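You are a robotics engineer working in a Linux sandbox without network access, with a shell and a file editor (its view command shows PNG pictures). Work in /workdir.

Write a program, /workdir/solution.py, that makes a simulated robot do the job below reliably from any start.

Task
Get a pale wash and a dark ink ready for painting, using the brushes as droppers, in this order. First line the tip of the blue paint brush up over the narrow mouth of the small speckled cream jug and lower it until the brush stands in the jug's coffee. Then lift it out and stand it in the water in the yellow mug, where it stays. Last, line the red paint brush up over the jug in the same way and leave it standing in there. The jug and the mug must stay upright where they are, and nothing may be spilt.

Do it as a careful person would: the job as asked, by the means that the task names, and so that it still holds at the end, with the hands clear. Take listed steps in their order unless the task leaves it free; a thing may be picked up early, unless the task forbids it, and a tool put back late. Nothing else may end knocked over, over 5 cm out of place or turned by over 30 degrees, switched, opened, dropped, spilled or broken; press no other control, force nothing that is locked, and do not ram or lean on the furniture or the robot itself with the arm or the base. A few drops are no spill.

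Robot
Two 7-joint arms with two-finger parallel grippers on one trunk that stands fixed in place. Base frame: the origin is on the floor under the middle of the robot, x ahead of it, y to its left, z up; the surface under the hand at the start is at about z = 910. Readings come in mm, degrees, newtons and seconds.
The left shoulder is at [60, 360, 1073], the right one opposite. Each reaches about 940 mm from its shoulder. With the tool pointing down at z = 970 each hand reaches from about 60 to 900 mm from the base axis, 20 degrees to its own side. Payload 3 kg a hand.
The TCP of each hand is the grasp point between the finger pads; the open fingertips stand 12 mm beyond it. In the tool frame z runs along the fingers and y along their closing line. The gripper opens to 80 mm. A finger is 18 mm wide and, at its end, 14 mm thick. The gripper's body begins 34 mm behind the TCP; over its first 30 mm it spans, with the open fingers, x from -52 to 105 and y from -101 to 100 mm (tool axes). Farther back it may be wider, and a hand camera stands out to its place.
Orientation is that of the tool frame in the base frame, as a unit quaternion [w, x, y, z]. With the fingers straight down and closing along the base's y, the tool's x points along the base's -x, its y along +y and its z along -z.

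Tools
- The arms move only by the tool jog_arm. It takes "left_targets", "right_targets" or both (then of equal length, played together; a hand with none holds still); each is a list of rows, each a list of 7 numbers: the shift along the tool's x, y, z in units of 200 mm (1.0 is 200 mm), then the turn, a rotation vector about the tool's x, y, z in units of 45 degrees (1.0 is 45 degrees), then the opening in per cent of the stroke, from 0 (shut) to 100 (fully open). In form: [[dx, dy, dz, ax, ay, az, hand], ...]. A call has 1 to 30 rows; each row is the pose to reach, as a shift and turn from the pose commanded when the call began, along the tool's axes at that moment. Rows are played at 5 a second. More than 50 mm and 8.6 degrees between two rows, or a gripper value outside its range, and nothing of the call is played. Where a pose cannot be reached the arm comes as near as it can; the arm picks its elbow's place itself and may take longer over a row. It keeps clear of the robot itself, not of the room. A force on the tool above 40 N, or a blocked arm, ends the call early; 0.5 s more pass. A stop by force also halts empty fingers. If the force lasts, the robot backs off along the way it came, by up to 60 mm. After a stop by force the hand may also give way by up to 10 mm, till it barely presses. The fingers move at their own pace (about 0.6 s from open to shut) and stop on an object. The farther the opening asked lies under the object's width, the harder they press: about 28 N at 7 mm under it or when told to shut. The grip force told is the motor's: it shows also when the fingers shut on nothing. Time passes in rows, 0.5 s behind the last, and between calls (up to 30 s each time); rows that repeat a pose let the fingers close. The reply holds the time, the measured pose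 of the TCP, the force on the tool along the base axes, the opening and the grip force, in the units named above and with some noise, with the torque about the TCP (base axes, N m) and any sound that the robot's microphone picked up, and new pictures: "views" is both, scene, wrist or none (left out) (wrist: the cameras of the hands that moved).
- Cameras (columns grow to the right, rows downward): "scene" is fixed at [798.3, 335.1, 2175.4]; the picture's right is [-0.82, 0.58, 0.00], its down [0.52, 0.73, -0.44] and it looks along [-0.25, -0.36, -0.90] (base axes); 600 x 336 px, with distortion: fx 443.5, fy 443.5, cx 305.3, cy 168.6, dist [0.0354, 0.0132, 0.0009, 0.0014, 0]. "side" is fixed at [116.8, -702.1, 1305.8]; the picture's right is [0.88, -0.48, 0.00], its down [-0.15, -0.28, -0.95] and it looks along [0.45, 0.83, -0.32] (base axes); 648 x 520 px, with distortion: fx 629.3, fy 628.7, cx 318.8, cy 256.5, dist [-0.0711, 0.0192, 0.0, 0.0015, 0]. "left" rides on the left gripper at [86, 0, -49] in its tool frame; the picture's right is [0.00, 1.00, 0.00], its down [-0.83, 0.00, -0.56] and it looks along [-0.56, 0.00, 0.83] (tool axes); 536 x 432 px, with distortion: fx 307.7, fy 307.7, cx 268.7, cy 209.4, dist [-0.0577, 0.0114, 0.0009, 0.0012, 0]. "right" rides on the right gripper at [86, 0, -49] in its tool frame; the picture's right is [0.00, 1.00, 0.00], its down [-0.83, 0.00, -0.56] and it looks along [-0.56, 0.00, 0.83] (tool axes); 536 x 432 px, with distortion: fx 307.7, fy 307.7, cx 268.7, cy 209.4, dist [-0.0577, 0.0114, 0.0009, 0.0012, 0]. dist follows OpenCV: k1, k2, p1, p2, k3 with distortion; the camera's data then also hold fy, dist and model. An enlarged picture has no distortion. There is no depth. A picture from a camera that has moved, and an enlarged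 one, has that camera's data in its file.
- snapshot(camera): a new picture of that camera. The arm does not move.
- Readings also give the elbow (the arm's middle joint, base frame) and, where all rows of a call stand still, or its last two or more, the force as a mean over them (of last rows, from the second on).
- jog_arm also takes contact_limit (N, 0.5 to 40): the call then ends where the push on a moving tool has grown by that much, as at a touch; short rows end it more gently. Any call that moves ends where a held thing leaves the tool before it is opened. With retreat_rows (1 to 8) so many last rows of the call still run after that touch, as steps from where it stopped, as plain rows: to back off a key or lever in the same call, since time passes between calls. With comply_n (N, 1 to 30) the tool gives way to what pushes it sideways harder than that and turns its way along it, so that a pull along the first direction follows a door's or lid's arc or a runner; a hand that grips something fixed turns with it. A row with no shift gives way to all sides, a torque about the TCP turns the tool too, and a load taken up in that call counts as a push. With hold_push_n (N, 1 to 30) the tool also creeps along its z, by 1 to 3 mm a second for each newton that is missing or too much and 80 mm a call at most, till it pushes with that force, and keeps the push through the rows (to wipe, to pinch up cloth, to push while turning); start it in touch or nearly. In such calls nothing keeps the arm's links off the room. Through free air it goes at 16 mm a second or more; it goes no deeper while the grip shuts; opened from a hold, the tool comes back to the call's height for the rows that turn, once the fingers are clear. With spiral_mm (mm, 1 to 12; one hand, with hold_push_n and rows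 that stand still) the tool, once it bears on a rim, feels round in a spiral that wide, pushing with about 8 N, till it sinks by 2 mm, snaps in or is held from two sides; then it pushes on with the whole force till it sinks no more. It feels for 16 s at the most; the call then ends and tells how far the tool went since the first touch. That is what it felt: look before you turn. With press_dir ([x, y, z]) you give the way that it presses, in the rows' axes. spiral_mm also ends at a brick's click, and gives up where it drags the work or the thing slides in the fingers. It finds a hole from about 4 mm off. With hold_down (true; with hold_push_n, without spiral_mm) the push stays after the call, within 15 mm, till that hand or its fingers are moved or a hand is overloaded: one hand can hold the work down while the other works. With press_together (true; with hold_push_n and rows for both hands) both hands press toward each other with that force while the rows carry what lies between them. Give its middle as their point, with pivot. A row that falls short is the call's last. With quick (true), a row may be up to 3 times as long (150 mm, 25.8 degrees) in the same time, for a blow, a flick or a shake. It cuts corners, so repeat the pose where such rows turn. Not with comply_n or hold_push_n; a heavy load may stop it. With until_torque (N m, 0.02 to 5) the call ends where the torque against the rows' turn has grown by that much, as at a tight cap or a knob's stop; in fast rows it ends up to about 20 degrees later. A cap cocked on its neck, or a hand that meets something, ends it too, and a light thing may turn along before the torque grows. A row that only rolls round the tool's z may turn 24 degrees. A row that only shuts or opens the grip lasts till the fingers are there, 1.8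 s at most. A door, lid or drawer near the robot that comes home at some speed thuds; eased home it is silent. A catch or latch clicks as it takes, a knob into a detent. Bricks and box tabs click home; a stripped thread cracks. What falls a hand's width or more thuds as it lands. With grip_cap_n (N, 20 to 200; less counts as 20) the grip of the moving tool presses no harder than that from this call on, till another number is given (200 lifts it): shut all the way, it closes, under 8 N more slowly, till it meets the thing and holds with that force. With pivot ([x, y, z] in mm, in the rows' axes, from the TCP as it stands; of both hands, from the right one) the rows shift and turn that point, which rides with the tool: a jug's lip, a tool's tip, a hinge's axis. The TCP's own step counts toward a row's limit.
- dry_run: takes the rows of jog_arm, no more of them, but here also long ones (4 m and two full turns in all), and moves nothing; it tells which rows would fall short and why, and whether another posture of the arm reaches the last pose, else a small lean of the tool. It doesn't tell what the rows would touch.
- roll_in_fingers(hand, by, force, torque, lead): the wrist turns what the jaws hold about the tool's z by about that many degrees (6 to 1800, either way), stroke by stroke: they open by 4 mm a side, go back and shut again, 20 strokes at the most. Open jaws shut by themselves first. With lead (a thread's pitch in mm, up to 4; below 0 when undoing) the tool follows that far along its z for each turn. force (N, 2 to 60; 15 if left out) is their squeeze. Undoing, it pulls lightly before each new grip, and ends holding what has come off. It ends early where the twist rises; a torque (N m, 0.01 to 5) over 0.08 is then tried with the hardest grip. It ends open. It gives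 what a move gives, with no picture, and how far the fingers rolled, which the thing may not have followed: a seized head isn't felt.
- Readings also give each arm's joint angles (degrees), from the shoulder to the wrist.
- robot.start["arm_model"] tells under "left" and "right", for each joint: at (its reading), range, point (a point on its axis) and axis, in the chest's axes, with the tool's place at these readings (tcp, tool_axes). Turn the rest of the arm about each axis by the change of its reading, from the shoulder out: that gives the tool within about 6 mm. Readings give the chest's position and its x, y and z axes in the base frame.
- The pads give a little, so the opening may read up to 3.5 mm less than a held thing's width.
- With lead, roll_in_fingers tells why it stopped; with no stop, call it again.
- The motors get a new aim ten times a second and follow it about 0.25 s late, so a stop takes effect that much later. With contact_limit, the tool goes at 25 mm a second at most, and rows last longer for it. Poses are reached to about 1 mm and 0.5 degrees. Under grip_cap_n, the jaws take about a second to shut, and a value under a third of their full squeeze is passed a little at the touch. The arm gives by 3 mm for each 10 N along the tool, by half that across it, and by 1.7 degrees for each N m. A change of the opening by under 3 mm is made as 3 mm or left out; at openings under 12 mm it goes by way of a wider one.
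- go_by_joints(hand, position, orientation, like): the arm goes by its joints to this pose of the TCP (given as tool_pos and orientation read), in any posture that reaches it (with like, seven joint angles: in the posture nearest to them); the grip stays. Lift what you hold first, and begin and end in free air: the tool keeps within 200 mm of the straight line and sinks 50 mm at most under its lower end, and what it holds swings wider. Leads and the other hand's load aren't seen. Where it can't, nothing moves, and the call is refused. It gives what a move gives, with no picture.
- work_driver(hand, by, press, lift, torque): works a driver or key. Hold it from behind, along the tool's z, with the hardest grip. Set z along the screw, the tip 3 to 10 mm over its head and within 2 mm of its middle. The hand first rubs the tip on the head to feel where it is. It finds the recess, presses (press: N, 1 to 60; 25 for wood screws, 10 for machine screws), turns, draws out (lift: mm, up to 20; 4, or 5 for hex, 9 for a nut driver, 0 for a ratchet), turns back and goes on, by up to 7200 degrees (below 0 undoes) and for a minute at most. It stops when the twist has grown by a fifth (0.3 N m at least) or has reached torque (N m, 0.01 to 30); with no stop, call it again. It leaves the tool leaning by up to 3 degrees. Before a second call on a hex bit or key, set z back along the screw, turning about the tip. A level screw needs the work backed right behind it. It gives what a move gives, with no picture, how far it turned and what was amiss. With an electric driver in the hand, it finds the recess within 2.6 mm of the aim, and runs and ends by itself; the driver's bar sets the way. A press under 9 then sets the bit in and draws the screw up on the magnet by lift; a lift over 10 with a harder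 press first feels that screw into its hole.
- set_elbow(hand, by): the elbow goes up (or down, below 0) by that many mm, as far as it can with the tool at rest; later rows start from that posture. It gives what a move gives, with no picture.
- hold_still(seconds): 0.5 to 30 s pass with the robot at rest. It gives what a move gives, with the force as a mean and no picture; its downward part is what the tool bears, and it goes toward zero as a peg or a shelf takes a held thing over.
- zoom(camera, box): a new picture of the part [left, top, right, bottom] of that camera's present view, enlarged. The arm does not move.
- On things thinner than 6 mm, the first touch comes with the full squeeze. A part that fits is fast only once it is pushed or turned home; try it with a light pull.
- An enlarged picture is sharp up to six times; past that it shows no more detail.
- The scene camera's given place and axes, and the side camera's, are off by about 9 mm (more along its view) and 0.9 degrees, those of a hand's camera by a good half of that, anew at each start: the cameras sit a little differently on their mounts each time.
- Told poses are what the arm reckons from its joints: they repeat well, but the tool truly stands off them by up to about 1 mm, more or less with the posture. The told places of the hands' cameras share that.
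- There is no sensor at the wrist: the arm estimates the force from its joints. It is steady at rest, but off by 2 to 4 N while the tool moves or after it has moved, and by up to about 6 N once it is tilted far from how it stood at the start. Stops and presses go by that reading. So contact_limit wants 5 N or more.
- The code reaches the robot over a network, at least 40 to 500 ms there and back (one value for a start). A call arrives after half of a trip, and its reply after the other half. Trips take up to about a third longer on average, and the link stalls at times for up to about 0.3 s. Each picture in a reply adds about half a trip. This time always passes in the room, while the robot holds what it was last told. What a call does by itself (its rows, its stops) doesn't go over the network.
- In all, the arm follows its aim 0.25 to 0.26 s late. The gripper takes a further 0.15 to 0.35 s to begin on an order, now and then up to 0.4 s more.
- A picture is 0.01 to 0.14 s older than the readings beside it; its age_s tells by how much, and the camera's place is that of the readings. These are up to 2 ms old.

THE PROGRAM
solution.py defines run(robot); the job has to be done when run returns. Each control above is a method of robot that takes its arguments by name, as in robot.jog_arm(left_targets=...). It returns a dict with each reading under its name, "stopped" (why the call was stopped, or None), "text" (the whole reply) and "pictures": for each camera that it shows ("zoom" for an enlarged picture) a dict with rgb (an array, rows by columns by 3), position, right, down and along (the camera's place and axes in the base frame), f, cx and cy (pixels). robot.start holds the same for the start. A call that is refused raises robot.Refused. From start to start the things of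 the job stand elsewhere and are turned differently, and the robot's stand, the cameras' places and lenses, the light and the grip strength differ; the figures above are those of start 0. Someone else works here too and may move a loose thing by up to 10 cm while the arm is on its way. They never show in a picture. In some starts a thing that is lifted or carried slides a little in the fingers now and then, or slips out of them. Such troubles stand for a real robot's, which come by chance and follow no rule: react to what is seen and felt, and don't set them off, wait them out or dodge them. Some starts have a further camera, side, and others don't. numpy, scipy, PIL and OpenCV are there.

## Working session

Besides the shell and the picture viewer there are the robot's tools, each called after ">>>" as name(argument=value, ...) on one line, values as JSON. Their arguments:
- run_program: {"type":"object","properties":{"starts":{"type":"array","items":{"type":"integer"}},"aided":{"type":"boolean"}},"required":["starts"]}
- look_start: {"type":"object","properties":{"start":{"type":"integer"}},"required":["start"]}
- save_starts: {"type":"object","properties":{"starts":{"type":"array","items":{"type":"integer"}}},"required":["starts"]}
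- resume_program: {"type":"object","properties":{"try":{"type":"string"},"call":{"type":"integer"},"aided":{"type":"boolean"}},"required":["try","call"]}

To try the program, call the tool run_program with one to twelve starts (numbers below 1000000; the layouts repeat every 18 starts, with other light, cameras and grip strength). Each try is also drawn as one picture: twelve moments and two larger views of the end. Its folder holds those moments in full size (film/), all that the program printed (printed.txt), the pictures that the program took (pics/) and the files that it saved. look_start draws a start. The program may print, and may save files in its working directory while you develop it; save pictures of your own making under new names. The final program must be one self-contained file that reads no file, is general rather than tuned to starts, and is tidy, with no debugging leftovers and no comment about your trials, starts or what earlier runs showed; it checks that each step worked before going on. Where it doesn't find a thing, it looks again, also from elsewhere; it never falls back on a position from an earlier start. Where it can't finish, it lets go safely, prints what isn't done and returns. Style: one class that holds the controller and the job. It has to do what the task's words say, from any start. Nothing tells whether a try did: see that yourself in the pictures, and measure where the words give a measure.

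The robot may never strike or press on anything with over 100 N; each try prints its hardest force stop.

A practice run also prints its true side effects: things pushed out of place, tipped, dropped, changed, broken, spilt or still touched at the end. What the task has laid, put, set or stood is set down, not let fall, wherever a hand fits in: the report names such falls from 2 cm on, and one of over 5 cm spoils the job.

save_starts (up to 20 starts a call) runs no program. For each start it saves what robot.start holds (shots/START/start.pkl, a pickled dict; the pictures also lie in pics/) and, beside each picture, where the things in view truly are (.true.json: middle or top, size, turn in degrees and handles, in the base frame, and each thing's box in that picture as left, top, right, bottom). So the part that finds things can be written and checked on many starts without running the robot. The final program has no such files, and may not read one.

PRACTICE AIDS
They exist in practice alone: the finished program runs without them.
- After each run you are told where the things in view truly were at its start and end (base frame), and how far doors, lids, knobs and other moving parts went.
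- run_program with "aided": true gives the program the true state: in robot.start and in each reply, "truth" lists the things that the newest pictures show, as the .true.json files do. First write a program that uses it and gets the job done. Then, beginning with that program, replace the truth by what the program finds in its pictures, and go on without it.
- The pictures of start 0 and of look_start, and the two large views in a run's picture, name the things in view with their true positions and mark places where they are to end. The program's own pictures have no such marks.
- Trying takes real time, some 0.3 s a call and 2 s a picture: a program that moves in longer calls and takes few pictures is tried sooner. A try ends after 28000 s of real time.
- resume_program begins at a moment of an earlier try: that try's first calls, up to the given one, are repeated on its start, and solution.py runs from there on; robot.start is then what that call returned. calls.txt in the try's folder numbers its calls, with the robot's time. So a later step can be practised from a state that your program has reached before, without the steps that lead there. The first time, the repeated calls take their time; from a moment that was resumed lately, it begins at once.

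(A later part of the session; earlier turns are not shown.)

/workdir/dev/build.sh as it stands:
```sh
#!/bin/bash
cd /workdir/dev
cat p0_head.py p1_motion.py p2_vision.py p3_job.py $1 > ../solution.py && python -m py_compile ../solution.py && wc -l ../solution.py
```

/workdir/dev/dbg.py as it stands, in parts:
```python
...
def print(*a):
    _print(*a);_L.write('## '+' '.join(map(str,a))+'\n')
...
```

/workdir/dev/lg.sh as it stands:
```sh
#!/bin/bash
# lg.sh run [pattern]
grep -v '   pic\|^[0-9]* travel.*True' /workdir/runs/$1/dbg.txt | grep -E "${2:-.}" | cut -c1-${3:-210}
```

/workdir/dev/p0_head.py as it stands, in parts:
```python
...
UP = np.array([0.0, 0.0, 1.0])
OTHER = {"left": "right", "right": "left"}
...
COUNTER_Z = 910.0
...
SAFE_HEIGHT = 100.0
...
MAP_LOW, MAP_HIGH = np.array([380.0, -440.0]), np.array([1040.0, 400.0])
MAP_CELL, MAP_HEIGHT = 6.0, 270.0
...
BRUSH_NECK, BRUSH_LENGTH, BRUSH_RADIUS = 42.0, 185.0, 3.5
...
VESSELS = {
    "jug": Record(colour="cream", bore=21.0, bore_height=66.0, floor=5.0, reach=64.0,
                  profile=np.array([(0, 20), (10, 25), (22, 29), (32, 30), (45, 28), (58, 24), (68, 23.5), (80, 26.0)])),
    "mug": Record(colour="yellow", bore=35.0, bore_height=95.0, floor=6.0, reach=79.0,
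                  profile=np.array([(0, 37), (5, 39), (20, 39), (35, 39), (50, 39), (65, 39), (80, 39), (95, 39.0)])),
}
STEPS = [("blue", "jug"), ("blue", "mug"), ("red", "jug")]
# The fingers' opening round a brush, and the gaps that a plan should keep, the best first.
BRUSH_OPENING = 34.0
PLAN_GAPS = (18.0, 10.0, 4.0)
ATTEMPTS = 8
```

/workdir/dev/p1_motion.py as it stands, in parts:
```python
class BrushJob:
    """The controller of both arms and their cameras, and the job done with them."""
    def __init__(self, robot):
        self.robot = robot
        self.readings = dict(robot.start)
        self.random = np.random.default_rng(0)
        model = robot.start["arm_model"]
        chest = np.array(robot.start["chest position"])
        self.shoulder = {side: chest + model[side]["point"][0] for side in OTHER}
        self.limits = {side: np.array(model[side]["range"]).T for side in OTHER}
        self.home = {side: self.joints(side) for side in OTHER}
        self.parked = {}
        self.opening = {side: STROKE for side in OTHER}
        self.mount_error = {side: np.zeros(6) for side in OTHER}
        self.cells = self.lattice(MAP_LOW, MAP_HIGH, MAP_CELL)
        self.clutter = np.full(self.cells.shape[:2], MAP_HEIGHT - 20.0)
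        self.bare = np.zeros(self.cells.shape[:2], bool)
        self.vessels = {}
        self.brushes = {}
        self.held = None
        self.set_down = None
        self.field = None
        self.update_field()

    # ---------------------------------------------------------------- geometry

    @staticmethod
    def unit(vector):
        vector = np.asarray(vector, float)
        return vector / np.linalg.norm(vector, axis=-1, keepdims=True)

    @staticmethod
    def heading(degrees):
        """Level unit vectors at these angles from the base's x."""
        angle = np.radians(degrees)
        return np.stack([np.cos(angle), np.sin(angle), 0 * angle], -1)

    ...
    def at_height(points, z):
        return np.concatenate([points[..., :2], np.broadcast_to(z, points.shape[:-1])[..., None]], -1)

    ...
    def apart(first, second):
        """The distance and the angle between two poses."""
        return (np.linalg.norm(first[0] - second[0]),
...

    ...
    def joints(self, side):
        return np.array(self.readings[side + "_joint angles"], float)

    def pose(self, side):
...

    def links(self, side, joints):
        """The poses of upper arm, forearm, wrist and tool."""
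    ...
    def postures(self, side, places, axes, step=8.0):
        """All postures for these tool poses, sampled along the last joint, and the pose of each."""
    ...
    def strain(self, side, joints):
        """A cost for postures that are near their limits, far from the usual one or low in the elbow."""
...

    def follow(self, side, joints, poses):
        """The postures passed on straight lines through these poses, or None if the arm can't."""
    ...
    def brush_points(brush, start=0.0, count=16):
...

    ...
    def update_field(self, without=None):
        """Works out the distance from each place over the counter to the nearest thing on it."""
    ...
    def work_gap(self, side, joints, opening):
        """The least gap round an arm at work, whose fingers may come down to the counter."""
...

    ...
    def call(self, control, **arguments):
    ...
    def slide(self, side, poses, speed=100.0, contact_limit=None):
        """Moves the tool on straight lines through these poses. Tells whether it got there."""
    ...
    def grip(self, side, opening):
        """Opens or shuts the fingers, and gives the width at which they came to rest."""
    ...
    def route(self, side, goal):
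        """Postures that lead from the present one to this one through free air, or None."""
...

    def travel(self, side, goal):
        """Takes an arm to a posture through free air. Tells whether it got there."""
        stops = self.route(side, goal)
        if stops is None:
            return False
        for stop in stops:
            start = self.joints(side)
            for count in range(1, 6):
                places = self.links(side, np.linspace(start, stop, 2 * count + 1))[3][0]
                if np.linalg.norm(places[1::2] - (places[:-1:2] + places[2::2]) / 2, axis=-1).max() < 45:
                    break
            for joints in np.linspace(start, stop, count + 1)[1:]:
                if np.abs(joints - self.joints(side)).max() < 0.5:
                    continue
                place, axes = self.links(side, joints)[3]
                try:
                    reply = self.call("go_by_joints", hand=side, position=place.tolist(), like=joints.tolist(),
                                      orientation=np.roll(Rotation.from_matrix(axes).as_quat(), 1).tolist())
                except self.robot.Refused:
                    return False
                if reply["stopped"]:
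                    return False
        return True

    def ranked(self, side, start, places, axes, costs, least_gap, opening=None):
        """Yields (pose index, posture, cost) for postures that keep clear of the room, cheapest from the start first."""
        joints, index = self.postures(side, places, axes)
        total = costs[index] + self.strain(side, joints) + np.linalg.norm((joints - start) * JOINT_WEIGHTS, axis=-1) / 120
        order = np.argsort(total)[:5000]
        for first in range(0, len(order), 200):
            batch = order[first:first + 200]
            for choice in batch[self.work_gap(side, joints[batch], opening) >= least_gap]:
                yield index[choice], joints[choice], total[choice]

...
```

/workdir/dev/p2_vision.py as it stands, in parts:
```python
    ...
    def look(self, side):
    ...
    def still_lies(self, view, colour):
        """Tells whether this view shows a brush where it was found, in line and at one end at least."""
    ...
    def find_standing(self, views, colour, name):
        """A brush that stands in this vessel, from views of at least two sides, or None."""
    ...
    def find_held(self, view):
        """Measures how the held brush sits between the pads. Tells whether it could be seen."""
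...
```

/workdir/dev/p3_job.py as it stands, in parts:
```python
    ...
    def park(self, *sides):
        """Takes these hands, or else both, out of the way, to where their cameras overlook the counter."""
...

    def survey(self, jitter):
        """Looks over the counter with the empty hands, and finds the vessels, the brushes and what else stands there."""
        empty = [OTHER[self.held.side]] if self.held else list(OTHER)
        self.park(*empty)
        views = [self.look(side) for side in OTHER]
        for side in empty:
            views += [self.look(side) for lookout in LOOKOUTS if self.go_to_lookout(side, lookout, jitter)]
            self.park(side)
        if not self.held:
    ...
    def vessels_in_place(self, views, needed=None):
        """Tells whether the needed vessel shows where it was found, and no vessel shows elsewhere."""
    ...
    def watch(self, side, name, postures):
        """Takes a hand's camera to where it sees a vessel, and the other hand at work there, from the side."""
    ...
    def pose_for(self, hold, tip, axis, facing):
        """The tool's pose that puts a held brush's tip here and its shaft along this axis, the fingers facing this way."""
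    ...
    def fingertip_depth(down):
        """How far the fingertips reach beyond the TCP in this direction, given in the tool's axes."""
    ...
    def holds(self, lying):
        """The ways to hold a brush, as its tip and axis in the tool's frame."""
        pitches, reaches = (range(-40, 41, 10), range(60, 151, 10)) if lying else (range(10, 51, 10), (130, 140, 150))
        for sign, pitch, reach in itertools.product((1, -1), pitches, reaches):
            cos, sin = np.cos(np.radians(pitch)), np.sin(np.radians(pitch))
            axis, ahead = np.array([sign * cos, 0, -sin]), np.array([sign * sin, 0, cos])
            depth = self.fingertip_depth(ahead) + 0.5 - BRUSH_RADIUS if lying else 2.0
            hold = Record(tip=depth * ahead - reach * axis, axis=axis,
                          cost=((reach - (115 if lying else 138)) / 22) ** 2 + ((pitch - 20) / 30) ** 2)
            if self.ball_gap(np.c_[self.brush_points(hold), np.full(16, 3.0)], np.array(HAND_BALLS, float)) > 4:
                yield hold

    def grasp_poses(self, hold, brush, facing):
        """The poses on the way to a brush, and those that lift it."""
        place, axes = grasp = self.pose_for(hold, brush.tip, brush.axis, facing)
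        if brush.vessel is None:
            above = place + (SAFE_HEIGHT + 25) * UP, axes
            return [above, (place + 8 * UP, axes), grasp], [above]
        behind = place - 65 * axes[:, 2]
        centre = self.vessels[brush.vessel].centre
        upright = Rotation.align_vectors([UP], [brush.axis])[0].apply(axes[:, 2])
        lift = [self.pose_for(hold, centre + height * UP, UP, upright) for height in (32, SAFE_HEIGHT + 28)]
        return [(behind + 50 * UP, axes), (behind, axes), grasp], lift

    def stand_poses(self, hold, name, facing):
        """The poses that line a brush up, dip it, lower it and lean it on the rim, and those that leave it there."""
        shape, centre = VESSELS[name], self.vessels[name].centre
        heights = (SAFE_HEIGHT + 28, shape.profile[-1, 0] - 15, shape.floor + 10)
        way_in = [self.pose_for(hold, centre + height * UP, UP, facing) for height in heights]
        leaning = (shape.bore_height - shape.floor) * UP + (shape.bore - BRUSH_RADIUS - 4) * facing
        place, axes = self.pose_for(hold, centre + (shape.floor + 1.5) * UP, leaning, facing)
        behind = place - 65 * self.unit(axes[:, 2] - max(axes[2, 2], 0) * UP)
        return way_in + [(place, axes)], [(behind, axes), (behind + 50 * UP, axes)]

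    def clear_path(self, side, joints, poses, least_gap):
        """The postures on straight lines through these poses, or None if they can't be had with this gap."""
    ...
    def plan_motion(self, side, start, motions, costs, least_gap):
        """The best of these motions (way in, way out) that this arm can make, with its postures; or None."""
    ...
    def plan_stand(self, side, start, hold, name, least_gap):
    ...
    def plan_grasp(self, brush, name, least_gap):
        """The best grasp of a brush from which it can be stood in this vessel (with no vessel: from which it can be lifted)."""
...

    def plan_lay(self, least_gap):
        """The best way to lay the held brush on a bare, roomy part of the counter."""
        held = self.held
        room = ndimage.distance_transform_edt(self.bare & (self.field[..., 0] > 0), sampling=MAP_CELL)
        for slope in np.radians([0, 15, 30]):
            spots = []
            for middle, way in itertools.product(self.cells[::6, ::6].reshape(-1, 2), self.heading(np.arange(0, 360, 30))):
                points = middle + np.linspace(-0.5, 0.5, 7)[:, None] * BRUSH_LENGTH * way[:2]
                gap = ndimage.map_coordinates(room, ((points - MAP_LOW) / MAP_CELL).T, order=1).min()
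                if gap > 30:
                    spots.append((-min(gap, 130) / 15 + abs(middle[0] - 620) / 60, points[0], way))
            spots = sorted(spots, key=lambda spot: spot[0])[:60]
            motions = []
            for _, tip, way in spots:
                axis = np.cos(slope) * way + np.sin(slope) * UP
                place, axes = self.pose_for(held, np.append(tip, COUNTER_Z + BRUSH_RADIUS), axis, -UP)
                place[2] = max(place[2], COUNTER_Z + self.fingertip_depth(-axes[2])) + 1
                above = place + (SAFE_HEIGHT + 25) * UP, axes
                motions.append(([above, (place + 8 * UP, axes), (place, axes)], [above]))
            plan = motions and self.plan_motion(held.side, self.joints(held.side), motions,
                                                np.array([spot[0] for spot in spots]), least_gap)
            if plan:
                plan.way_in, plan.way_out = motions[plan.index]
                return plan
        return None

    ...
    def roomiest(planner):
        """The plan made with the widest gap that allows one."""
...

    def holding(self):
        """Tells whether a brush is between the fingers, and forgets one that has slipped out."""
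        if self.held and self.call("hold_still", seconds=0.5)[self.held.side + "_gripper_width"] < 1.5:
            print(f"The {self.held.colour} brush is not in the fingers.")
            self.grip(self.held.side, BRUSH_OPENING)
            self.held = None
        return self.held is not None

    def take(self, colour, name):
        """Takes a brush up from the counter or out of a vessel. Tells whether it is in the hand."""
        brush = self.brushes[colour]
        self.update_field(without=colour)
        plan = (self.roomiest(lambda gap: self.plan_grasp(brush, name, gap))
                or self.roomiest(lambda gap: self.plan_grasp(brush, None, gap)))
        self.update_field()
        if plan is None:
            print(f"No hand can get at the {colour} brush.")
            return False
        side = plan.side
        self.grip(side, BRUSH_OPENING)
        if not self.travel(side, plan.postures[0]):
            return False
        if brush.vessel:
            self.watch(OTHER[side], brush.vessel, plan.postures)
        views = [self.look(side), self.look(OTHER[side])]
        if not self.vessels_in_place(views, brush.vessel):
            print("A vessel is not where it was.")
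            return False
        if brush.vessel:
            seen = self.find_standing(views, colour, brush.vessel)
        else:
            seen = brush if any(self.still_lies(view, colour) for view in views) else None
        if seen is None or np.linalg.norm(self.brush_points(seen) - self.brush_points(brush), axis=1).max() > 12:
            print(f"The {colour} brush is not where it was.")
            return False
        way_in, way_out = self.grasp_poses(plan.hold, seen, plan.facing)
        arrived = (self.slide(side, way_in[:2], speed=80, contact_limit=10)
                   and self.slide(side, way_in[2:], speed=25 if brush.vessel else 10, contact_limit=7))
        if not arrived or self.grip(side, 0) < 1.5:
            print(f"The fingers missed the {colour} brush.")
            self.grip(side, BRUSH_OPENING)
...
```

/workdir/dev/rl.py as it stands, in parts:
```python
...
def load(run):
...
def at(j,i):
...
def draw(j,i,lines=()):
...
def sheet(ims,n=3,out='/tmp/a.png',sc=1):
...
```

```bash
cd /workdir/dev && python - <<'E'
s=open('p1_motion.py').read()
old=s[s.index("    def travel("):s.index("    def ranked(")]
new='''    def swing(self, side, goal):
        """Takes an arm straight to a posture, in halves where the way bends or is refused. Tells whether it got there."""
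        start = self.joints(side)
        length = np.abs(goal - start).max()
        if length < 0.5:
            return True
        places, axes = self.links(side, np.array([start, (start + goal) / 2, goal]))[3]
        if np.linalg.norm(places[1] - (places[0] + places[2]) / 2) < 45:
            try:
                return not self.call("go_by_joints", hand=side, position=places[2].tolist(), like=goal.tolist(),
                                     orientation=np.roll(Rotation.from_matrix(axes[2]).as_quat(), 1).tolist())["stopped"]
            except self.robot.Refused:
                if length < 16:
                    return self.slide(side, [(places[2], axes[2])])
        return (self.swing(side, (start + goal) / 2) and np.abs(goal - self.joints(side)).max() < 0.9 * length
                and self.swing(side, goal))

    def travel(self, side, goal):
        """Takes an arm to a posture through free air. Tells whether it got there."""
        stops = self.route(side, goal)
        return stops is not None and all(self.swing(side, stop) for stop in stops)

'''
s=s.replace(old,new)
s=s.replace("        self.set_down = None\n","        self.set_down = {}\n")
open('p1_motion.py','w').write(s)

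s=open('p0_head.py').read()
s=s.replace('''# The fingers' opening round a brush, and the gaps that a plan should keep, the best first.
BRUSH_OPENING = 34.0
PLAN_GAPS = (18.0, 10.0, 4.0)
ATTEMPTS = 8
''','''# The fingers' opening round a brush, the widths that they read on one, and their height over the counter.
BRUSH_OPENING, BRUSH_WIDTHS, FINGER_CLEARANCE = 34.0, (1.5, 9.0), 1.6
# The gaps that a plan should keep, the best first, and how often a step is tried.
PLAN_GAPS = (18.0, 10.0, 4.0)
ATTEMPTS = 12
''')
open('p0_head.py','w').write(s)

s=open('p3_job.py').read()
s=s.replace("self.fingertip_depth(ahead) + 0.5 - BRUSH_RADIUS","self.fingertip_depth(ahead) + FINGER_CLEARANCE - BRUSH_RADIUS")
s=s.replace("return [above, (place + 8 * UP, axes), grasp], [above]","return [above, (place + 14 * UP, axes), grasp], [above]")
s=s.replace("heights = (SAFE_HEIGHT + 28, shape.profile[-1, 0] - 15, shape.floor + 10)","rim = shape.profile[-1, 0]\n        heights = (SAFE_HEIGHT + 28, rim + 9, rim - 15, shape.floor + 10)")
old=s[s.index("    def plan_lay("):s.index("    @staticmethod\n    def roomiest")]
new='''    def lay_poses(self, tip, axis):
        """The poses that lay the held brush on the counter, and those that leave it there."""
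        place, axes = self.pose_for(self.held, tip, axis, -UP)
        place[2] = max(place[2] + 1, COUNTER_Z + self.fingertip_depth(-axes[2]) + FINGER_CLEARANCE)
        above = place + (SAFE_HEIGHT + 25) * UP, axes
        return [above, (place + 14 * UP, axes), (place, axes)], [above]

    def plan_lay(self, name, least_gap):
        """The best way to lay the held brush on a bare, roomy spot, from which it can be taken to this vessel (if any)."""
        side = self.held.side
        room = ndimage.distance_transform_edt(self.bare & (self.field[..., 0] > 0), sampling=MAP_CELL)
        middles = self.at_height(self.cells[::6, ::6].reshape(-1, 2), COUNTER_Z + BRUSH_RADIUS)
        spots = []
        for way in self.heading(np.arange(0, 360, 30)):
            points = middles + np.linspace(-0.5, 0.5, 7)[:, None, None] * BRUSH_LENGTH * way
            gaps = ndimage.map_coordinates(room, ((points[..., :2] - MAP_LOW) / MAP_CELL).T, order=1).min(1)
            costs = np.abs(middles[:, 0] - 640) / 60 - np.minimum(gaps, 130) / 15
            spots += [Record(tip=points[0, k], axis=way, vessel=None, cost=costs[k])
                      for k in np.argsort(costs)[:5] if gaps[k] > 30]
        for slope in np.radians([0] if name else [0, 15, 30]):
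            while spots:
                motions = [self.lay_poses(spot.tip, np.cos(slope) * spot.axis + np.sin(slope) * UP) for spot in spots]
                plan = self.plan_motion(side, self.joints(side), motions, np.array([spot.cost for spot in spots]), least_gap)
                if plan is None:
                    break
                spot = spots[plan.index]
                if name is None or self.plan_grasp(spot, name, least_gap):
                    plan.way_in, plan.way_out = motions[plan.index]
                    return plan
                spots = [other for other in spots if other.axis is not spot.axis]
        return None

'''
s=s.replace(old,new)
old=s[s.index("    def holding("):]
new='''    def holding(self):
        """Tells whether a brush is between the fingers, and forgets one that has slipped out."""
        if self.held and self.call("hold_still", seconds=0.5)[self.held.side + "_gripper_width"] < BRUSH_WIDTHS[0]:
            print(f"The {self.held.colour} brush has slipped out of the fingers.")
            self.grip(self.held.side, BRUSH_OPENING)
            self.held = None
        return self.held is not None

    def sight(self, side, colour):
        """The brush as the cameras show it now, or None if it or a vessel is no longer where it was."""
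        brush = self.brushes[colour]
        views = [self.look(side), self.look(OTHER[side])]
        if not self.vessels_in_place(views, brush.vessel):
            return None
        if brush.vessel is None:
            return brush if any(self.still_lies(view, colour) for view in views) else None
        seen = self.find_standing(views, colour, brush.vessel)
        return seen if seen and np.linalg.norm(self.brush_points(seen) - self.brush_points(brush), axis=1)[8:].max() < 15 else None

    def take(self, colour, name):
        """Takes a brush up from the counter or out of a vessel. Tells whether it is in the hand."""
        brush = self.brushes[colour]
        self.update_field(without=colour)
        plan = (self.roomiest(lambda gap: self.plan_grasp(brush, name, gap))
                or self.roomiest(lambda gap: self.plan_grasp(brush, None, gap)))
        self.update_field()
        if plan is None:
            print(f"No hand can get at the {colour} brush.")
            return False
        side = plan.side
        self.grip(side, BRUSH_OPENING)
        if not self.travel(side, plan.postures[0]):
            return False
        if brush.vessel:
            self.watch(OTHER[side], brush.vessel, plan.postures)
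        for stage, speed in ((1, 25), (2, 25 if brush.vessel else 10)):
            brush = self.sight(side, colour)
            if brush is None:
                print(f"The {colour} brush or a vessel is not where it was.")
                break
            way_in, way_out = self.grasp_poses(plan.hold, brush, plan.facing)
            if not self.slide(side, [way_in[stage]], speed, contact_limit=8):
                print(f"The hand met something on its way to the {colour} brush.")
                break
        else:
            if BRUSH_WIDTHS[0] < self.grip(side, 0) < BRUSH_WIDTHS[1]:
                self.held = Record(side=side, colour=colour, tip=plan.hold.tip, axis=plan.hold.axis)
                self.set_down.pop(colour, None)
                del self.brushes[colour]
                self.update_field()
                if not self.slide(side, way_out, speed=60):
                    self.slide(side, way_out[-1:], speed=60)
                return self.holding()
            print(f"The fingers missed the {colour} brush.")
            self.grip(side, BRUSH_OPENING)
        self.slide(side, self.grasp_poses(plan.hold, self.brushes[colour], plan.facing)[0][stage - 1::-1])
        return False

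    def line_up(self, name, facing, stage):
        """Brings the held brush to a stage of its way into a vessel, and corrects it by what the other camera sees."""
        side = self.held.side
        for _ in range(5):
            way_in, way_out = self.stand_poses(self.held, name, facing)
            if (self.clear_path(side, self.joints(side), way_in[stage:] + way_out, 0.0) is None
                    or not self.slide(side, [way_in[stage]], speed=25, contact_limit=7)):
                return False
            view = self.look(OTHER[side])
            if not (self.holding() and self.vessels_in_place([view], name) and self.find_held(view)):
                return False
            distance, angle = self.apart(self.pose(side), self.stand_poses(self.held, name, facing)[0][stage])
            if distance < 4 and angle < 2.5:
                return True
        return False

    def stand(self, name):
        """Stands the held brush in a vessel and lets go. Tells whether it is seen to stand there."""
        side, colour = self.held.side, self.held.colour
        self.park(OTHER[side])
        plan = self.roomiest(lambda gap: self.plan_stand(side, self.joints(side), self.held, name, gap))
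        if plan is None:
            print(f"Laying the {colour} brush down to take it anew.")
            self.lay_down(name)
            return False
        if not (self.travel(side, plan.postures[0]) and self.watch(OTHER[side], name, plan.postures)):
            return False
        top = self.pose(side)[0][2]
        lined_up = all(self.line_up(name, plan.facing, stage) for stage in range(3))
        if lined_up:
            way_in, way_out = self.stand_poses(self.held, name, plan.facing)
        if not (lined_up and self.slide(side, way_in[3:4], speed=25, contact_limit=6)):
            print(f"The {colour} brush could not be lined up with the {name}.")
            place, axes = self.pose(side)
            self.slide(side, [(self.at_height(place, max(place[2], top + 15)), axes)], speed=60)
            return False
        self.slide(side, way_in[4:], speed=20, contact_limit=6)
        self.held, self.set_down[colour] = None, name
        self.grip(side, BRUSH_OPENING)
        self.slide(side, way_out, speed=60)
        brush = self.find_standing([self.look(side), self.look(OTHER[side])], colour, name)
        leaning = Record(tip=self.vessels[name].centre, axis=self.unit(3 * UP + plan.facing), vessel=None)
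        self.brushes[colour] = brush or leaning
        self.update_field()
        return brush is not None

    def lay_down(self, name=None):
        """Lays the held brush on a free part of the counter, if possible so that it can be taken to this vessel."""
        side = self.held.side
        plan = name and self.roomiest(lambda gap: self.plan_lay(name, gap)) or self.roomiest(lambda gap: self.plan_lay(None, gap))
        if plan and self.travel(side, plan.postures[0]):
            if self.slide(side, plan.way_in[1:2], speed=25, contact_limit=8):
                self.slide(side, plan.way_in[2:], speed=10, contact_limit=7)
            self.held = None
            self.grip(side, BRUSH_OPENING)
            self.slide(side, plan.way_out)

    def stands(self, colour, name):
        """Tells whether a brush was set down in this vessel and was last seen standing there."""
        return self.set_down.get(colour) == name and colour in self.brushes and self.brushes[colour].vessel == name

    def do_step(self, colour, name):
        """Stands a brush in a vessel, looking round afresh after each mishap. Tells whether it is done."""
        for attempt in range(ATTEMPTS):
            if attempt:
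                self.holding()
                self.survey(jitter=40.0)
            if self.stands(colour, name):
                return True
            if len(self.vessels) == len(VESSELS) and (self.holding() or colour in self.brushes):
                if not self.held:
                    self.park()
                if (self.held or self.take(colour, name)) and self.stand(name):
                    return True
        return False

    def run(self):
        self.survey()
        steps = list(STEPS)
        while steps and self.do_step(*steps[0]):
            print("The {} brush stands in the {}.".format(*steps.pop(0)))
        if not steps:
            self.survey()
            steps = [step for step in dict(STEPS).items() if not self.do_step(*step)]
        for _ in range(3):
            if self.holding():
                self.lay_down()
        self.park()
        for colour, name in steps:
            print(f"Not done: standing the {colour} brush in the {name}.")


def run(robot):
    BrushJob(robot).run()
'''
s=s.replace(old,new).replace("def survey(self, jitter):","def survey(self, jitter=0.0):")
open('p3_job.py','w').write(s)
E
./build.sh dbg.py
```

```text
1183 ../solution.py
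```

>>> run_program(starts=[1,5,7,8,9,10,11,12], aided=true)

```text
start 1: the program ran to its end; ended at 345 s after 204 calls; force stops 0; side effects: none; picture: runs/010_start1/film.png
truly, at the start (base frame, mm): paint brush middle [506.0, -35.0, 913.0], turned -89.0 degrees; small coffee jug middle [645.0, 91.0, 950.0], turned -160.0 degrees; mug middle [652.0, 238.0, 957.0], turned -174.0 degrees; paint brush middle [845.0, 37.0, 913.0], turned 17.0 degrees; kettle lid middle [886.0, 194.0, 1125.0], turned to -0.0 degrees (shut 0.0, open 82.0)
truly, at the end (base frame, mm): paint brush middle [689.0, 251.0, 991.0], turned 31.0 degrees; small coffee jug middle [645.0, 91.0, 950.0], turned -160.0 degrees; mug middle [652.0, 238.0, 957.0], turned -174.0 degrees; paint brush middle [652.0, 118.0, 998.0], turned 106.0 degrees; kettle lid middle [886.0, 194.0, 1125.0], turned to -0.0 degrees (shut 0.0, open 82.0); tap spout middle [920.0, -486.0, 1182.0], turned to 0.0 degrees (shut 0.0, open 60.0)
truly, parts that move: kettle lid turns from 0 (shut) to 82 (open) degrees: -0 at the start, -0 to -0 on the way, -0 at the end; tap spout turns from 0 (shut) to 60 (open) degrees: 0 at the start, 0 to 0 on the way, 0 at the end; kettle switch turns from 0 (shut) to 14 (open) degrees: 0 at the start, 0 to 0 on the way, 0 at the end; top sink unit drawer slides from 0 (shut) to 475 (open) mm: 0 at the start, 0 to 0 on the way, 0 at the end; second sink unit drawer slides from 0 (shut) to 475 (open) mm: 0 at the start, 0 to 0 on the way, 0 at the end; desk fan vanes turns from 0 (shut) to 180 (open) degrees: 0 at the start, 0 to 0 on the way, 0 at the end; third sink unit drawer slides from 0 (shut) to 475 (open) mm: 0 at the start, 0 to 0 on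 the way, 0 at the end
The blue brush or a vessel is not where it was.
The blue brush stands in the jug.
The blue brush stands in the mug.
Laying the red brush down to take it anew.
The red brush stands in the jug.

start 5: the program ran to its end; ended at 310 s after 170 calls; force stops 0; side effects: none; picture: runs/010_start5/film.png
truly, at the start (base frame, mm): paint brush middle [810.0, -153.0, 913.0], turned -60.0 degrees; small coffee jug middle [517.0, -47.0, 950.0], turned 125.0 degrees; mug middle [548.0, 202.0, 957.0], turned -110.0 degrees; paint brush middle [688.0, -172.0, 913.0], turned -64.0 degrees; kettle lid middle [886.0, 94.0, 1125.0], turned to -0.0 degrees (shut 0.0, open 82.0); kettle middle [895.0, 67.0, 1024.0], turned -70.0 degrees; desk fan vanes middle [853.0, 492.0, 1015.0], turned to 0.0 degrees (shut 0.0, open 180.0); kettle switch middle [812.0, 12.0, 948.0], turned to 0.0 degrees (shut 0.0, open 14.0); kettle base middle [884.0, 97.0, 921.0], turned -70.0 degrees
truly, at the end (base frame, mm): paint brush middle [542.0, 237.0, 992.0], turned 134.0 degrees; small coffee jug middle [517.0, -48.0, 950.0], turned 125.0 degrees; mug middle [548.0, 202.0, 957.0], turned -110.0 degrees; paint brush middle [506.0, -48.0, 998.0], turned 150.0 degrees; kettle lid middle [886.0, 94.0, 1125.0], turned to -0.0 degrees (shut 0.0, open 82.0)
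truly, parts that move: kettle lid turns from 0 (shut) to 82 (open) degrees: -0 at the start, -0 to -0 on the way, -0 at the end; desk fan vanes turns from 0 (shut) to 180 (open) degrees: 0 at the start, 0 to 0 on the way, 0 at the end; kettle switch turns from 0 (shut) to 14 (open) degrees: 0 at the start, 0 to 0 on the way, 0 at the end; top sink unit drawer slides from 0 (shut) to 475 (open) mm: 0 at the start, 0 to 0 on the way, 0 at the end; second sink unit drawer slides from 0 (shut) to 475 (open) mm: 0 at the start, 0 to 0 on the way, 0 at the end; third sink unit drawer slides from 0 (shut) to 475 (open) mm: 0 at the start, 0 to 0 on the way, 0 at the end
Laying the blue brush down to take it anew.
The blue brush stands in the jug.
The blue brush stands in the mug.
The red brush stands in the jug.

start 7: the program ran to its end; ended at 319 s after 174 calls; force stops 0; side effects: none; picture: runs/010_start7/film.png
truly, at the start (base frame, mm): paint brush middle [668.0, 83.0, 913.0], turned 95.0 degrees; small coffee jug middle [555.0, -63.0, 950.0], turned -106.0 degrees; mug middle [682.0, 241.0, 957.0], turned 0.0 degrees; paint brush middle [738.0, -114.0, 913.0], turned -141.0 degrees; kettle lid middle [886.0, 144.0, 1125.0], turned to -0.0 degrees (shut 0.0, open 82.0); lid middle [930.0, -110.0, 999.0], turned -100.0 degrees; kettle switch middle [812.0, 62.0, 948.0], turned to 0.0 degrees (shut 0.0, open 14.0); coffee jar middle [930.0, -110.0, 956.0], turned -100.0 degrees; washing-up liquid middle [990.0, -210.0, 1022.0], turned -85.0 degrees
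truly, at the end (base frame, mm): paint brush middle [665.0, 262.0, 992.0], turned 91.0 degrees; small coffee jug middle [555.0, -63.0, 950.0], turned -105.0 degrees; mug middle [682.0, 241.0, 957.0], turned 0.0 degrees; paint brush middle [543.0, -33.0, 998.0], turned 138.0 degrees; kettle lid middle [886.0, 144.0, 1125.0], turned to -0.0 degrees (shut 0.0, open 82.0); tap spout middle [920.0, -536.0, 1182.0], turned to 0.0 degrees (shut 0.0, open 60.0)
truly, parts that move: kettle lid turns from 0 (shut) to 82 (open) degrees: -0 at the start, -0 to -0 on the way, -0 at the end; kettle switch turns from 0 (shut) to 14 (open) degrees: 0 at the start, 0 to 0 on the way, 0 at the end; tap spout turns from 0 (shut) to 60 (open) degrees: 0 at the start, 0 to 0 on the way, 0 at the end; top sink unit drawer slides from 0 (shut) to 475 (open) mm: 0 at the start, 0 to 0 on the way, 0 at the end; second sink unit drawer slides from 0 (shut) to 475 (open) mm: 0 at the start, 0 to 0 on the way, 0 at the end; third sink unit drawer slides from 0 (shut) to 475 (open) mm: 0 at the start, 0 to 0 on the way, 0 at the end; desk fan vanes turns from 0 (shut) to 180 (open) degrees: 0 at the start, 0 to 0 on the way, 0 at the end; desk fan speed dial turns from 0 (shut) to 120 (open) degrees: 0 at the start, 0 to 0 on the way, 0 at the end
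The blue brush or a vessel is not where it was.
The blue brush stands in the jug.
The blue brush stands in the mug.
The red brush stands in the jug.

start 8: the program ran to its end; ended at 249 s after 142 calls; force stops 0; side effects: none; picture: runs/010_start8/film.png
truly, at the start (base frame, mm): paint brush middle [699.0, -202.0, 913.0], turned -129.0 degrees; small coffee jug middle [750.0, -11.0, 950.0], turned -99.0 degrees; mug middle [708.0, 242.0, 957.0], turned -77.0 degrees; paint brush middle [860.0, -171.0, 913.0], turned -105.0 degrees
truly, at the end (base frame, mm): paint brush middle [716.0, 278.0, 992.0], turned 55.0 degrees; small coffee jug middle [750.0, -11.0, 950.0], turned -98.0 degrees; mug middle [708.0, 242.0, 957.0], turned -77.0 degrees; paint brush middle [750.0, 28.0, 997.0], turned 102.0 degrees; kettle lid middle [936.0, 144.0, 1125.0], turned to -0.0 degrees (shut 0.0, open 82.0)
truly, parts that move: kettle lid turns from 0 (shut) to 82 (open) degrees: -0 at the start, -0 to -0 on the way, -0 at the end; kettle switch turns from 0 (shut) to 14 (open) degrees: 0 at the start, 0 to 0 on the way, 0 at the end; top sink unit drawer slides from 0 (shut) to 475 (open) mm: 0 at the start, 0 to 0 on the way, 0 at the end; tap spout turns from 0 (shut) to 60 (open) degrees: 0 at the start, 0 to 0 on the way, 0 at the end; second sink unit drawer slides from 0 (shut) to 475 (open) mm: 0 at the start, 0 to 0 on the way, 0 at the end; desk fan vanes turns from 0 (shut) to 180 (open) degrees: 0 at the start, 0 to 0 on the way, 0 at the end
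The blue brush stands in the jug.
The blue brush stands in the mug.
The red brush stands in the jug.

start 9: the program ran to its end; ended at 235 s after 134 calls; force stops 0; side effects: none; picture: runs/010_start9/film.png
truly, at the start (base frame, mm): paint brush middle [695.0, 152.0, 913.0], turned 69.0 degrees; small coffee jug middle [488.0, -8.0, 950.0], turned 38.0 degrees; mug middle [575.0, 257.0, 957.0], turned -13.0 degrees; paint brush middle [695.0, -79.0, 913.0], turned -115.0 degrees; kettle lid middle [886.0, 144.0, 1125.0], turned to -0.0 degrees (shut 0.0, open 82.0)
truly, at the end (base frame, mm): paint brush middle [565.0, 291.0, 1004.0], turned 76.0 degrees; small coffee jug middle [488.0, -8.0, 950.0], turned 38.0 degrees; mug middle [575.0, 257.0, 957.0], turned -13.0 degrees; paint brush middle [459.0, -5.0, 1007.0], turned 151.0 degrees; kettle lid middle [886.0, 144.0, 1125.0], turned to -0.0 degrees (shut 0.0, open 82.0); tap spout middle [920.0, -536.0, 1182.0], turned to 0.0 degrees (shut 0.0, open 60.0)
truly, parts that move: kettle lid turns from 0 (shut) to 82 (open) degrees: -0 at the start, -0 to -0 on the way, -0 at the end; tap spout turns from 0 (shut) to 60 (open) degrees: 0 at the start, 0 to 0 on the way, 0 at the end; kettle switch turns from 0 (shut) to 14 (open) degrees: 0 at the start, 0 to 0 on the way, 0 at the end; top sink unit drawer slides from 0 (shut) to 475 (open) mm: 0 at the start, 0 to 0 on the way, 0 at the end; desk fan vanes turns from 0 (shut) to 180 (open) degrees: 0 at the start, 0 to 0 on the way, 0 at the end; second sink unit drawer slides from 0 (shut) to 475 (open) mm: 0 at the start, 0 to 0 on the way, 0 at the end
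The blue brush stands in the jug.
The blue brush stands in the mug.
The red brush stands in the jug.

start 10: the program ran to its end; ended at 403 s after 210 calls; force stops 0; side effects: none; picture: runs/010_start10/film.png
truly, at the start (base frame, mm): paint brush middle [771.0, 99.0, 913.0], turned 102.0 degrees; small coffee jug middle [634.0, -17.0, 950.0], turned 80.0 degrees; mug middle [587.0, 142.0, 957.0], turned -51.0 degrees; paint brush middle [533.0, -130.0, 913.0], turned 106.0 degrees; lid middle [980.0, -110.0, 999.0], turned -100.0 degrees; kettle switch middle [862.0, 62.0, 948.0], turned to 0.0 degrees (shut 0.0, open 14.0); kettle lid middle [936.0, 144.0, 1125.0], turned to -0.0 degrees (shut 0.0, open 82.0)
truly, at the end (base frame, mm): paint brush middle [795.0, 21.0, 913.0], turned 102.0 degrees; small coffee jug middle [634.0, -17.0, 950.0], turned 80.0 degrees; mug middle [587.0, 142.0, 957.0], turned -51.0 degrees; paint brush middle [533.0, -130.0, 913.0], turned 106.0 degrees; kettle lid middle [936.0, 144.0, 1125.0], turned to -0.0 degrees (shut 0.0, open 82.0)
truly, parts that move: kettle switch turns from 0 (shut) to 14 (open) degrees: 0 at the start, 0 to 0 on the way, 0 at the end; kettle lid turns from 0 (shut) to 82 (open) degrees: -0 at the start, -0 to -0 on the way, -0 at the end; desk fan vanes turns from 0 (shut) to 180 (open) degrees: 0 at the start, 0 to 0 on the way, 0 at the end; top sink unit drawer slides from 0 (shut) to 475 (open) mm: 0 at the start, 0 to 0 on the way, 0 at the end; second sink unit drawer slides from 0 (shut) to 475 (open) mm: 0 at the start, 0 to 0 on the way, 0 at the end; tap spout turns from 0 (shut) to 60 (open) degrees: 0 at the start, 0 to 0 on the way, 0 at the end
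The fingers missed the blue brush.
No hand can get at the blue brush.
No hand can get at the blue brush.
No hand can get at the blue brush.
No hand can get at the blue brush.
The blue brush is not to be seen.
No hand can get at the blue brush.
No hand can get at the blue brush.
No hand can get at the blue brush.
No hand can get at the blue brush.
No hand can get at the blue brush.
No hand can get at the blue brush.
Not done: standing the blue brush in the jug.
Not done: standing the blue brush in the mug.
Not done: standing the red brush in the jug.

start 11: the program ran to its end; ended at 306 s after 161 calls; force stops 0; side effects: none; picture: runs/010_start11/film.png
truly, at the start (base frame, mm): paint brush middle [498.0, -17.0, 913.0], turned -90.0 degrees; small coffee jug middle [666.0, -57.0, 950.0], turned 71.0 degrees; mug middle [680.0, 161.0, 957.0], turned -133.0 degrees; paint brush middle [605.0, -272.0, 913.0], turned -28.0 degrees
truly, at the end (base frame, mm): paint brush middle [708.0, 160.0, 992.0], turned -46.0 degrees; small coffee jug middle [665.0, -57.0, 950.0], turned 72.0 degrees; mug middle [680.0, 161.0, 957.0], turned -133.0 degrees; paint brush middle [650.0, -51.0, 998.0], turned 121.0 degrees; kettle lid middle [886.0, 94.0, 1125.0], turned to -0.0 degrees (shut 0.0, open 82.0)
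truly, parts that move: kettle lid turns from 0 (shut) to 82 (open) degrees: -0 at the start, -0 to -0 on the way, -0 at the end; kettle switch turns from 0 (shut) to 14 (open) degrees: 0 at the start, 0 to 0 on the way, 0 at the end; top sink unit drawer slides from 0 (shut) to 475 (open) mm: 0 at the start, 0 to 0 on the way, 0 at the end; second sink unit drawer slides from 0 (shut) to 475 (open) mm: 0 at the start, 0 to 0 on the way, 0 at the end; desk fan vanes turns from 0 (shut) to 180 (open) degrees: 0 at the start, 0 to 0 on the way, 0 at the end; tap spout turns from 0 (shut) to 60 (open) degrees: 0 at the start, 0 to 0 on the way, 0 at the end
The blue brush stands in the jug.
The blue brush stands in the mug.
The red brush or a vessel is not where it was.
The red brush stands in the jug.

start 12: the program ran to its end; ended at 410 s after 214 calls; force stops 0; side effects: none; picture: runs/010_start12/film.png
truly, at the start (base frame, mm): paint brush middle [721.0, 103.0, 913.0], turned -88.0 degrees; small coffee jug middle [543.0, -4.0, 950.0], turned -72.0 degrees; mug middle [611.0, 253.0, 957.0], turned 20.0 degrees; paint brush middle [820.0, -154.0, 913.0], turned 97.0 degrees; kettle lid middle [936.0, 144.0, 1125.0], turned to -0.0 degrees (shut 0.0, open 82.0)
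truly, at the end (base frame, mm): paint brush middle [580.0, 263.0, 992.0], turned 133.0 degrees; small coffee jug middle [543.0, -4.0, 950.0], turned -72.0 degrees; mug middle [611.0, 253.0, 957.0], turned 20.0 degrees; paint brush middle [523.0, -5.0, 1007.0], turned -134.0 degrees; kettle lid middle [936.0, 144.0, 1125.0], turned to -0.0 degrees (shut 0.0, open 82.0)
truly, parts that move: kettle lid turns from 0 (shut) to 82 (open) degrees: -0 at the start, -0 to -0 on the way, -0 at the end; kettle switch turns from 0 (shut) to 14 (open) degrees: 0 at the start, 0 to 0 on the way, 0 at the end; top sink unit drawer slides from 0 (shut) to 475 (open) mm: 0 at the start, 0 to 0 on the way, 0 at the end; second sink unit drawer slides from 0 (shut) to 475 (open) mm: 0 at the start, 0 to 0 on the way, 0 at the end; desk fan vanes turns from 0 (shut) to 180 (open) degrees: 0 at the start, 0 to 0 on the way, 0 at the end; tap spout turns from 0 (shut) to 60 (open) degrees: 0 at the start, 0 to 0 on the way, 0 at the end
The blue brush or a vessel is not where it was.
The blue brush stands in the jug.
The blue brush stands in the mug.
No hand can get at the red brush.
Laying the red brush down to take it anew.
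The red brush stands in the jug.
```

```bash
cd /workdir && dev/lg.sh 010_start10 '.' 330 | head -24; dev/lg.sh 010_start12 'plan|survey|##|REFUSED' 330 | tail -14; cd dev; python - <<'E'
from rl import *
ims=[]
for run in('010_start10',):
    j=load(run);n=len(j.P);ims+=[draw(j,i) for i in (8,10,11,n-6,n-3)]
    im=cv2.applyColorMap(np.clip(j.clutter,0,255).astype(np.uint8),cv2.COLORMAP_JET);im[j.clutter==0]=0;im[(j.clutter==0)&j.bare]=110
    for b in j.brushes.values():
        for p in j.brush_points(b,count=30): im[tuple(((p[:2]-MAP_LOW)/6).round().astype(int))]=255
    ims.append(cv2.resize(im[::-1,::-1],(536,432),interpolation=cv2.INTER_NEAREST))
sheet(ims)
E
```

```text
32 survey() -> None jug:{centre=[630. -31. 910.] mapped=True} mug:{centre=[575. 157. 910.] mapped=True} blue:{tip=[791.2   7.1 913.5] vessel=None axis=[-21.8  97.6   0. ]} red:{tip=[ 556.7 -220.1  913.5] vessel=None axis=[-28.3  95.9   0. ]} left:[-0.8 -2.4 -0.8 -0.3 -0.2 -0.2] right:[-7.1  1.  -0.9 -0.5 -0.4 -0.1]
plan gap 10.0 {side=left cost=8.89 facing=[-0. -0. -1.] hold=(-1, 30, 150) q=[ 55.  44. -63.  85.  71.  77.  83.]}
40 grip(left 34.00) -> 34.20 
48 vessels_in_place([2] None) -> True jug:{centre=[630. -31. 910.] mapped=True} mug:{centre=[575. 157. 910.] mapped=True}
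48 still_lies({side=left} blue) -> True 
54 slide(left [1] 25) -> True at [758.4 153.1 939.6] err [0.1 0.4 0.9] F [2.2, 0.4, 1.3] 
54 vessels_in_place([2] None) -> True jug:{centre=[630. -31. 910.] mapped=True} mug:{centre=[575. 157. 910.] mapped=True}
54 still_lies({side=left} blue) -> True 
56 slide(left [1] 10) -> True at [758.6 152.8 927.2] err [-0.1  0.7 -0.7] F [1.7, 0.8, 0.5] 
58 grip(left 0) -> 0.00 
## The fingers missed the blue brush.
60 grip(left 34.00) -> 33.90 
63 slide(left [2]) -> True at [ 759.   153.2 1051.4] err [-0.5  0.3  0.1] F [1.5, 1.4, -1.8] 
63 take(blue jug) -> False 
94 survey() -> None jug:{centre=[631. -31. 910.] mapped=True} mug:{centre=[575. 157. 910.] mapped=True} blue:{tip=[814.2 -69.8 913.5] vessel=None axis=[-21.7  97.6   0. ]} red:{tip=[ 556.1 -219.4  913.5] vessel=None axis=[-27.8  96.1   0. ]} left:[-0.7 -2.1  0.4 -0.3 -0.2 -0.1] right:[-7.1  1.  -0.  -0.5 -0.4  0. ]
plan none
plan none
## No hand can get at the blue brush.
94 take(blue jug) -> False 
124 survey() -> None jug:{centre=[630. -31. 910.] mapped=True} mug:{centre=[575. 157. 910.] mapped=True} blue:{tip=[814.9 -70.3 913.5] vessel=None axis=[-22.   97.5   0. ]} red:{tip=[ 556.8 -219.9  913.5] vessel=None axis=[-28.3  95.9   0. ]} left:[-2.2 -2.7 -0.6 -0.4 -0.  -0.3] right:[-7.7  0.7 -0.8 -0.5 -0.3 -0.1]
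plan none
plan none
## No hand can get at the blue brush.
124 take(blue jug) -> False 
plan none
plan none
## No hand can get at the red brush.
249 survey() -> None jug:{centre=[539.  12. 910.] mapped=True} mug:{centre=[595. 250. 910.] mapped=True} red:{tip=[ 829.1 -248.8  913.5] vessel=None axis=[-11.9  99.3   0. ]} blue:{tip=[620.4 221.7 916. ] vessel=mug axis=[-40.3  44.3  80.1]} left:[ 3.6  4.8  8.2  0.5 -0.4  0.9] right:[ 7.7 -3.1 -4.2 -0.4 -0.2  0.6]
plan none
plan gap 18.0 {side=right cost=6.21 facing=[-0. -0. -1.] hold=(-1, -20, 110) q=[ 11.  52.   0.  43.  20.  83. -88.]}
plan none
## Laying the red brush down to take it anew.
plan gap 18.0 {side=right cost=-4.11 q=[ 19.  36.  13.  74.  11.  61. -65.]}
318 survey() -> None jug:{centre=[539.  10. 910.] mapped=True} mug:{centre=[592. 247. 910.] mapped=True} red:{tip=[705.  -62.6 913.5] vessel=None axis=[ -2.1 100.    0. ]} blue:{tip=[616.5 217.7 916. ] vessel=mug axis=[-40.1  43.4  80.7]} left:[-0.5  5.7 13.2  0.5 -0.2  0.2] right:[ 5.7 -1.9  0.4 -0.3  0.   0. ]
plan gap 18.0 {side=left cost=3.45 facing=[-0. -0. -1.] hold=(1, 20, 120) q=[  8.  26.  16.  89.  13.  58. -73.]}
plan gap 18.0 {side=left cost=1.60 facing=[-0.7 -0.7  0. ] q=[ 13.  22.   4.  89.  58. 107.  59.]}
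## The red brush stands in the jug.
410 survey() -> None jug:{centre=[539.  13. 910.] mapped=True} mug:{centre=[596. 250. 910.] mapped=True} red:{tip=[536.8  12.2 915. ] vessel=jug axis=[-15.5 -16.4  97.4]} blue:{tip=[620.  221.8 916. ] vessel=mug axis=[-39.5  45.   80.1]} left:[ 4.1  1.1  8.8  0.2 -0.4  0.9] right:[ 8.6 -3.4 -4.2 -0.5 -0.3  0.8]
```

View /tmp/a.png

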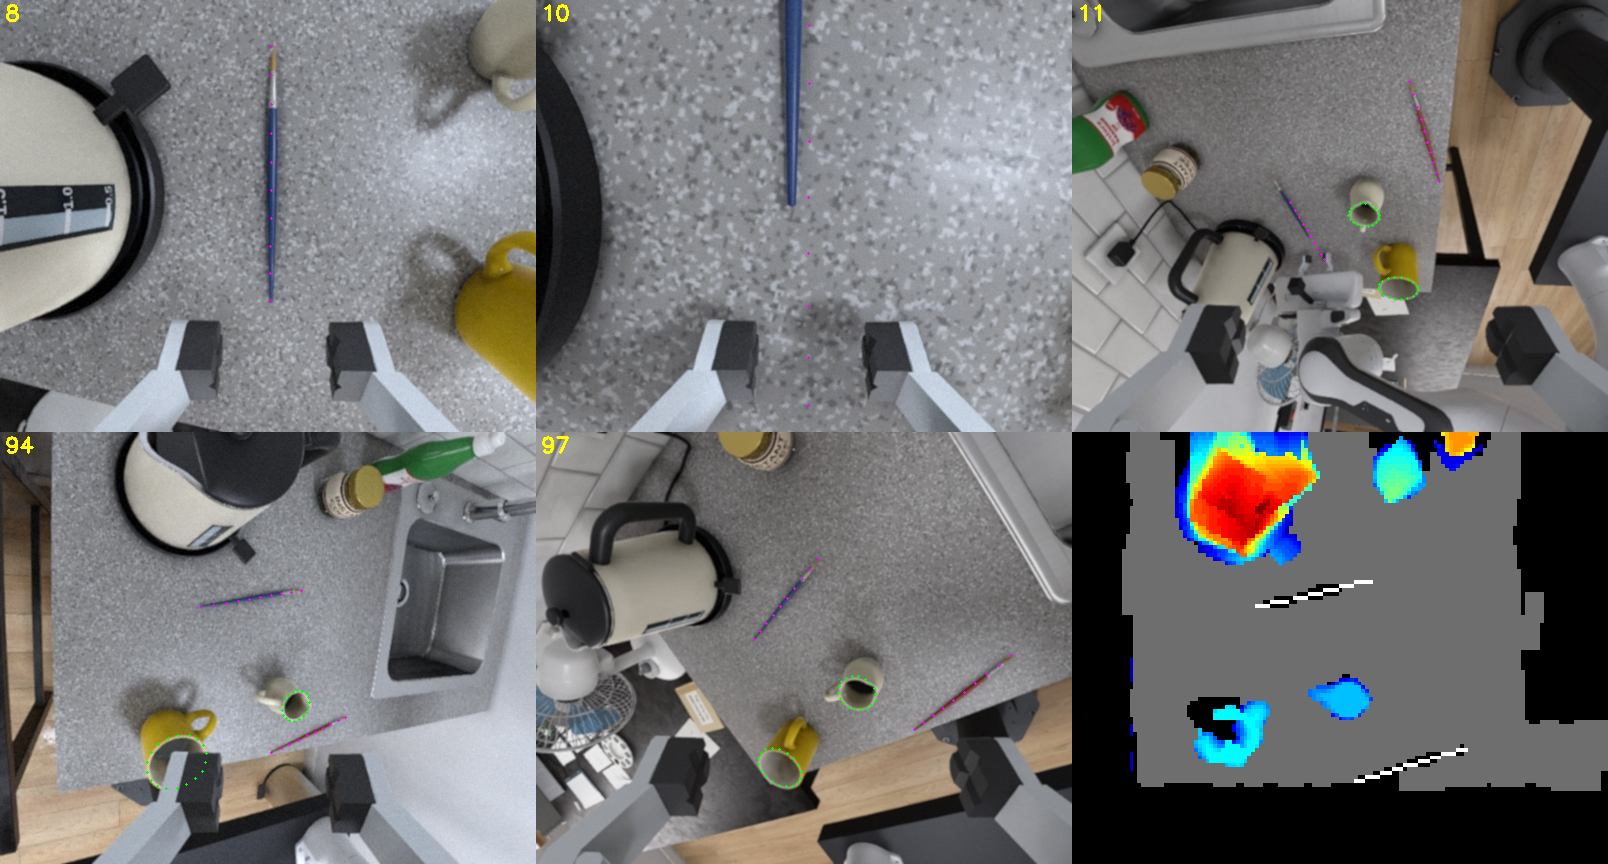

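```bash
cd /workdir/dev; cat > t_dbg.py <<'E'
from rl import *
j=load('010_start10');at(j,len(j.P)-8);j.update_field(without='blue');b=j.brushes['blue']
for side in OTHER:
    H=list(j.holds(True));M=[j.grasp_poses(h,b,-UP) for h in H]
    P,A=(np.array(x) for x in zip(*(m[0][-1] for m in M)))
    q,idx=j.postures(side,P,A);g=j.work_gap(side,q,34);print(side,len(H),len(q),(g>4).sum(),(g>18).sum())
    n=0
    for i in sorted(set(idx[g>4]),key=lambda i:H[i].cost):
        k=np.flatnonzero((idx==i)&(g>4));k=k[np.argsort(j.strain(side,q[k]))][0];h=H[i]
        f=j.follow(side,q[k],M[i][0][-2::-1])
        print('  ',int(np.sign(h.axis[0])),round(np.degrees(np.arcsin(-h.axis[2]))),round(-h.tip@h.axis),q[k].round(),round(g[k]),None if f is None else j.work_gap(side,f,34).min().round());n+=1
        if n>12:break
E
python t_dbg.py
```

```text
left 153 551 9 0
   1 10 70 [ 21.  65.   8.  40.   0.  70. -53.] 9 None
   -1 20 60 [ 44.  67. -46.  50.  62.  69. 107.] 9 None
   1 20 60 [ 22.  58.   3.  53.  16.  58. -61.] 9 None
right 153 8 4 4
   1 -40 70 [ 5. 71. 34. 40.  8. 70. 91.] 29 None
   1 -40 60 [ 3. 71. 36. 41.  6. 70. 91.] 24 None
```

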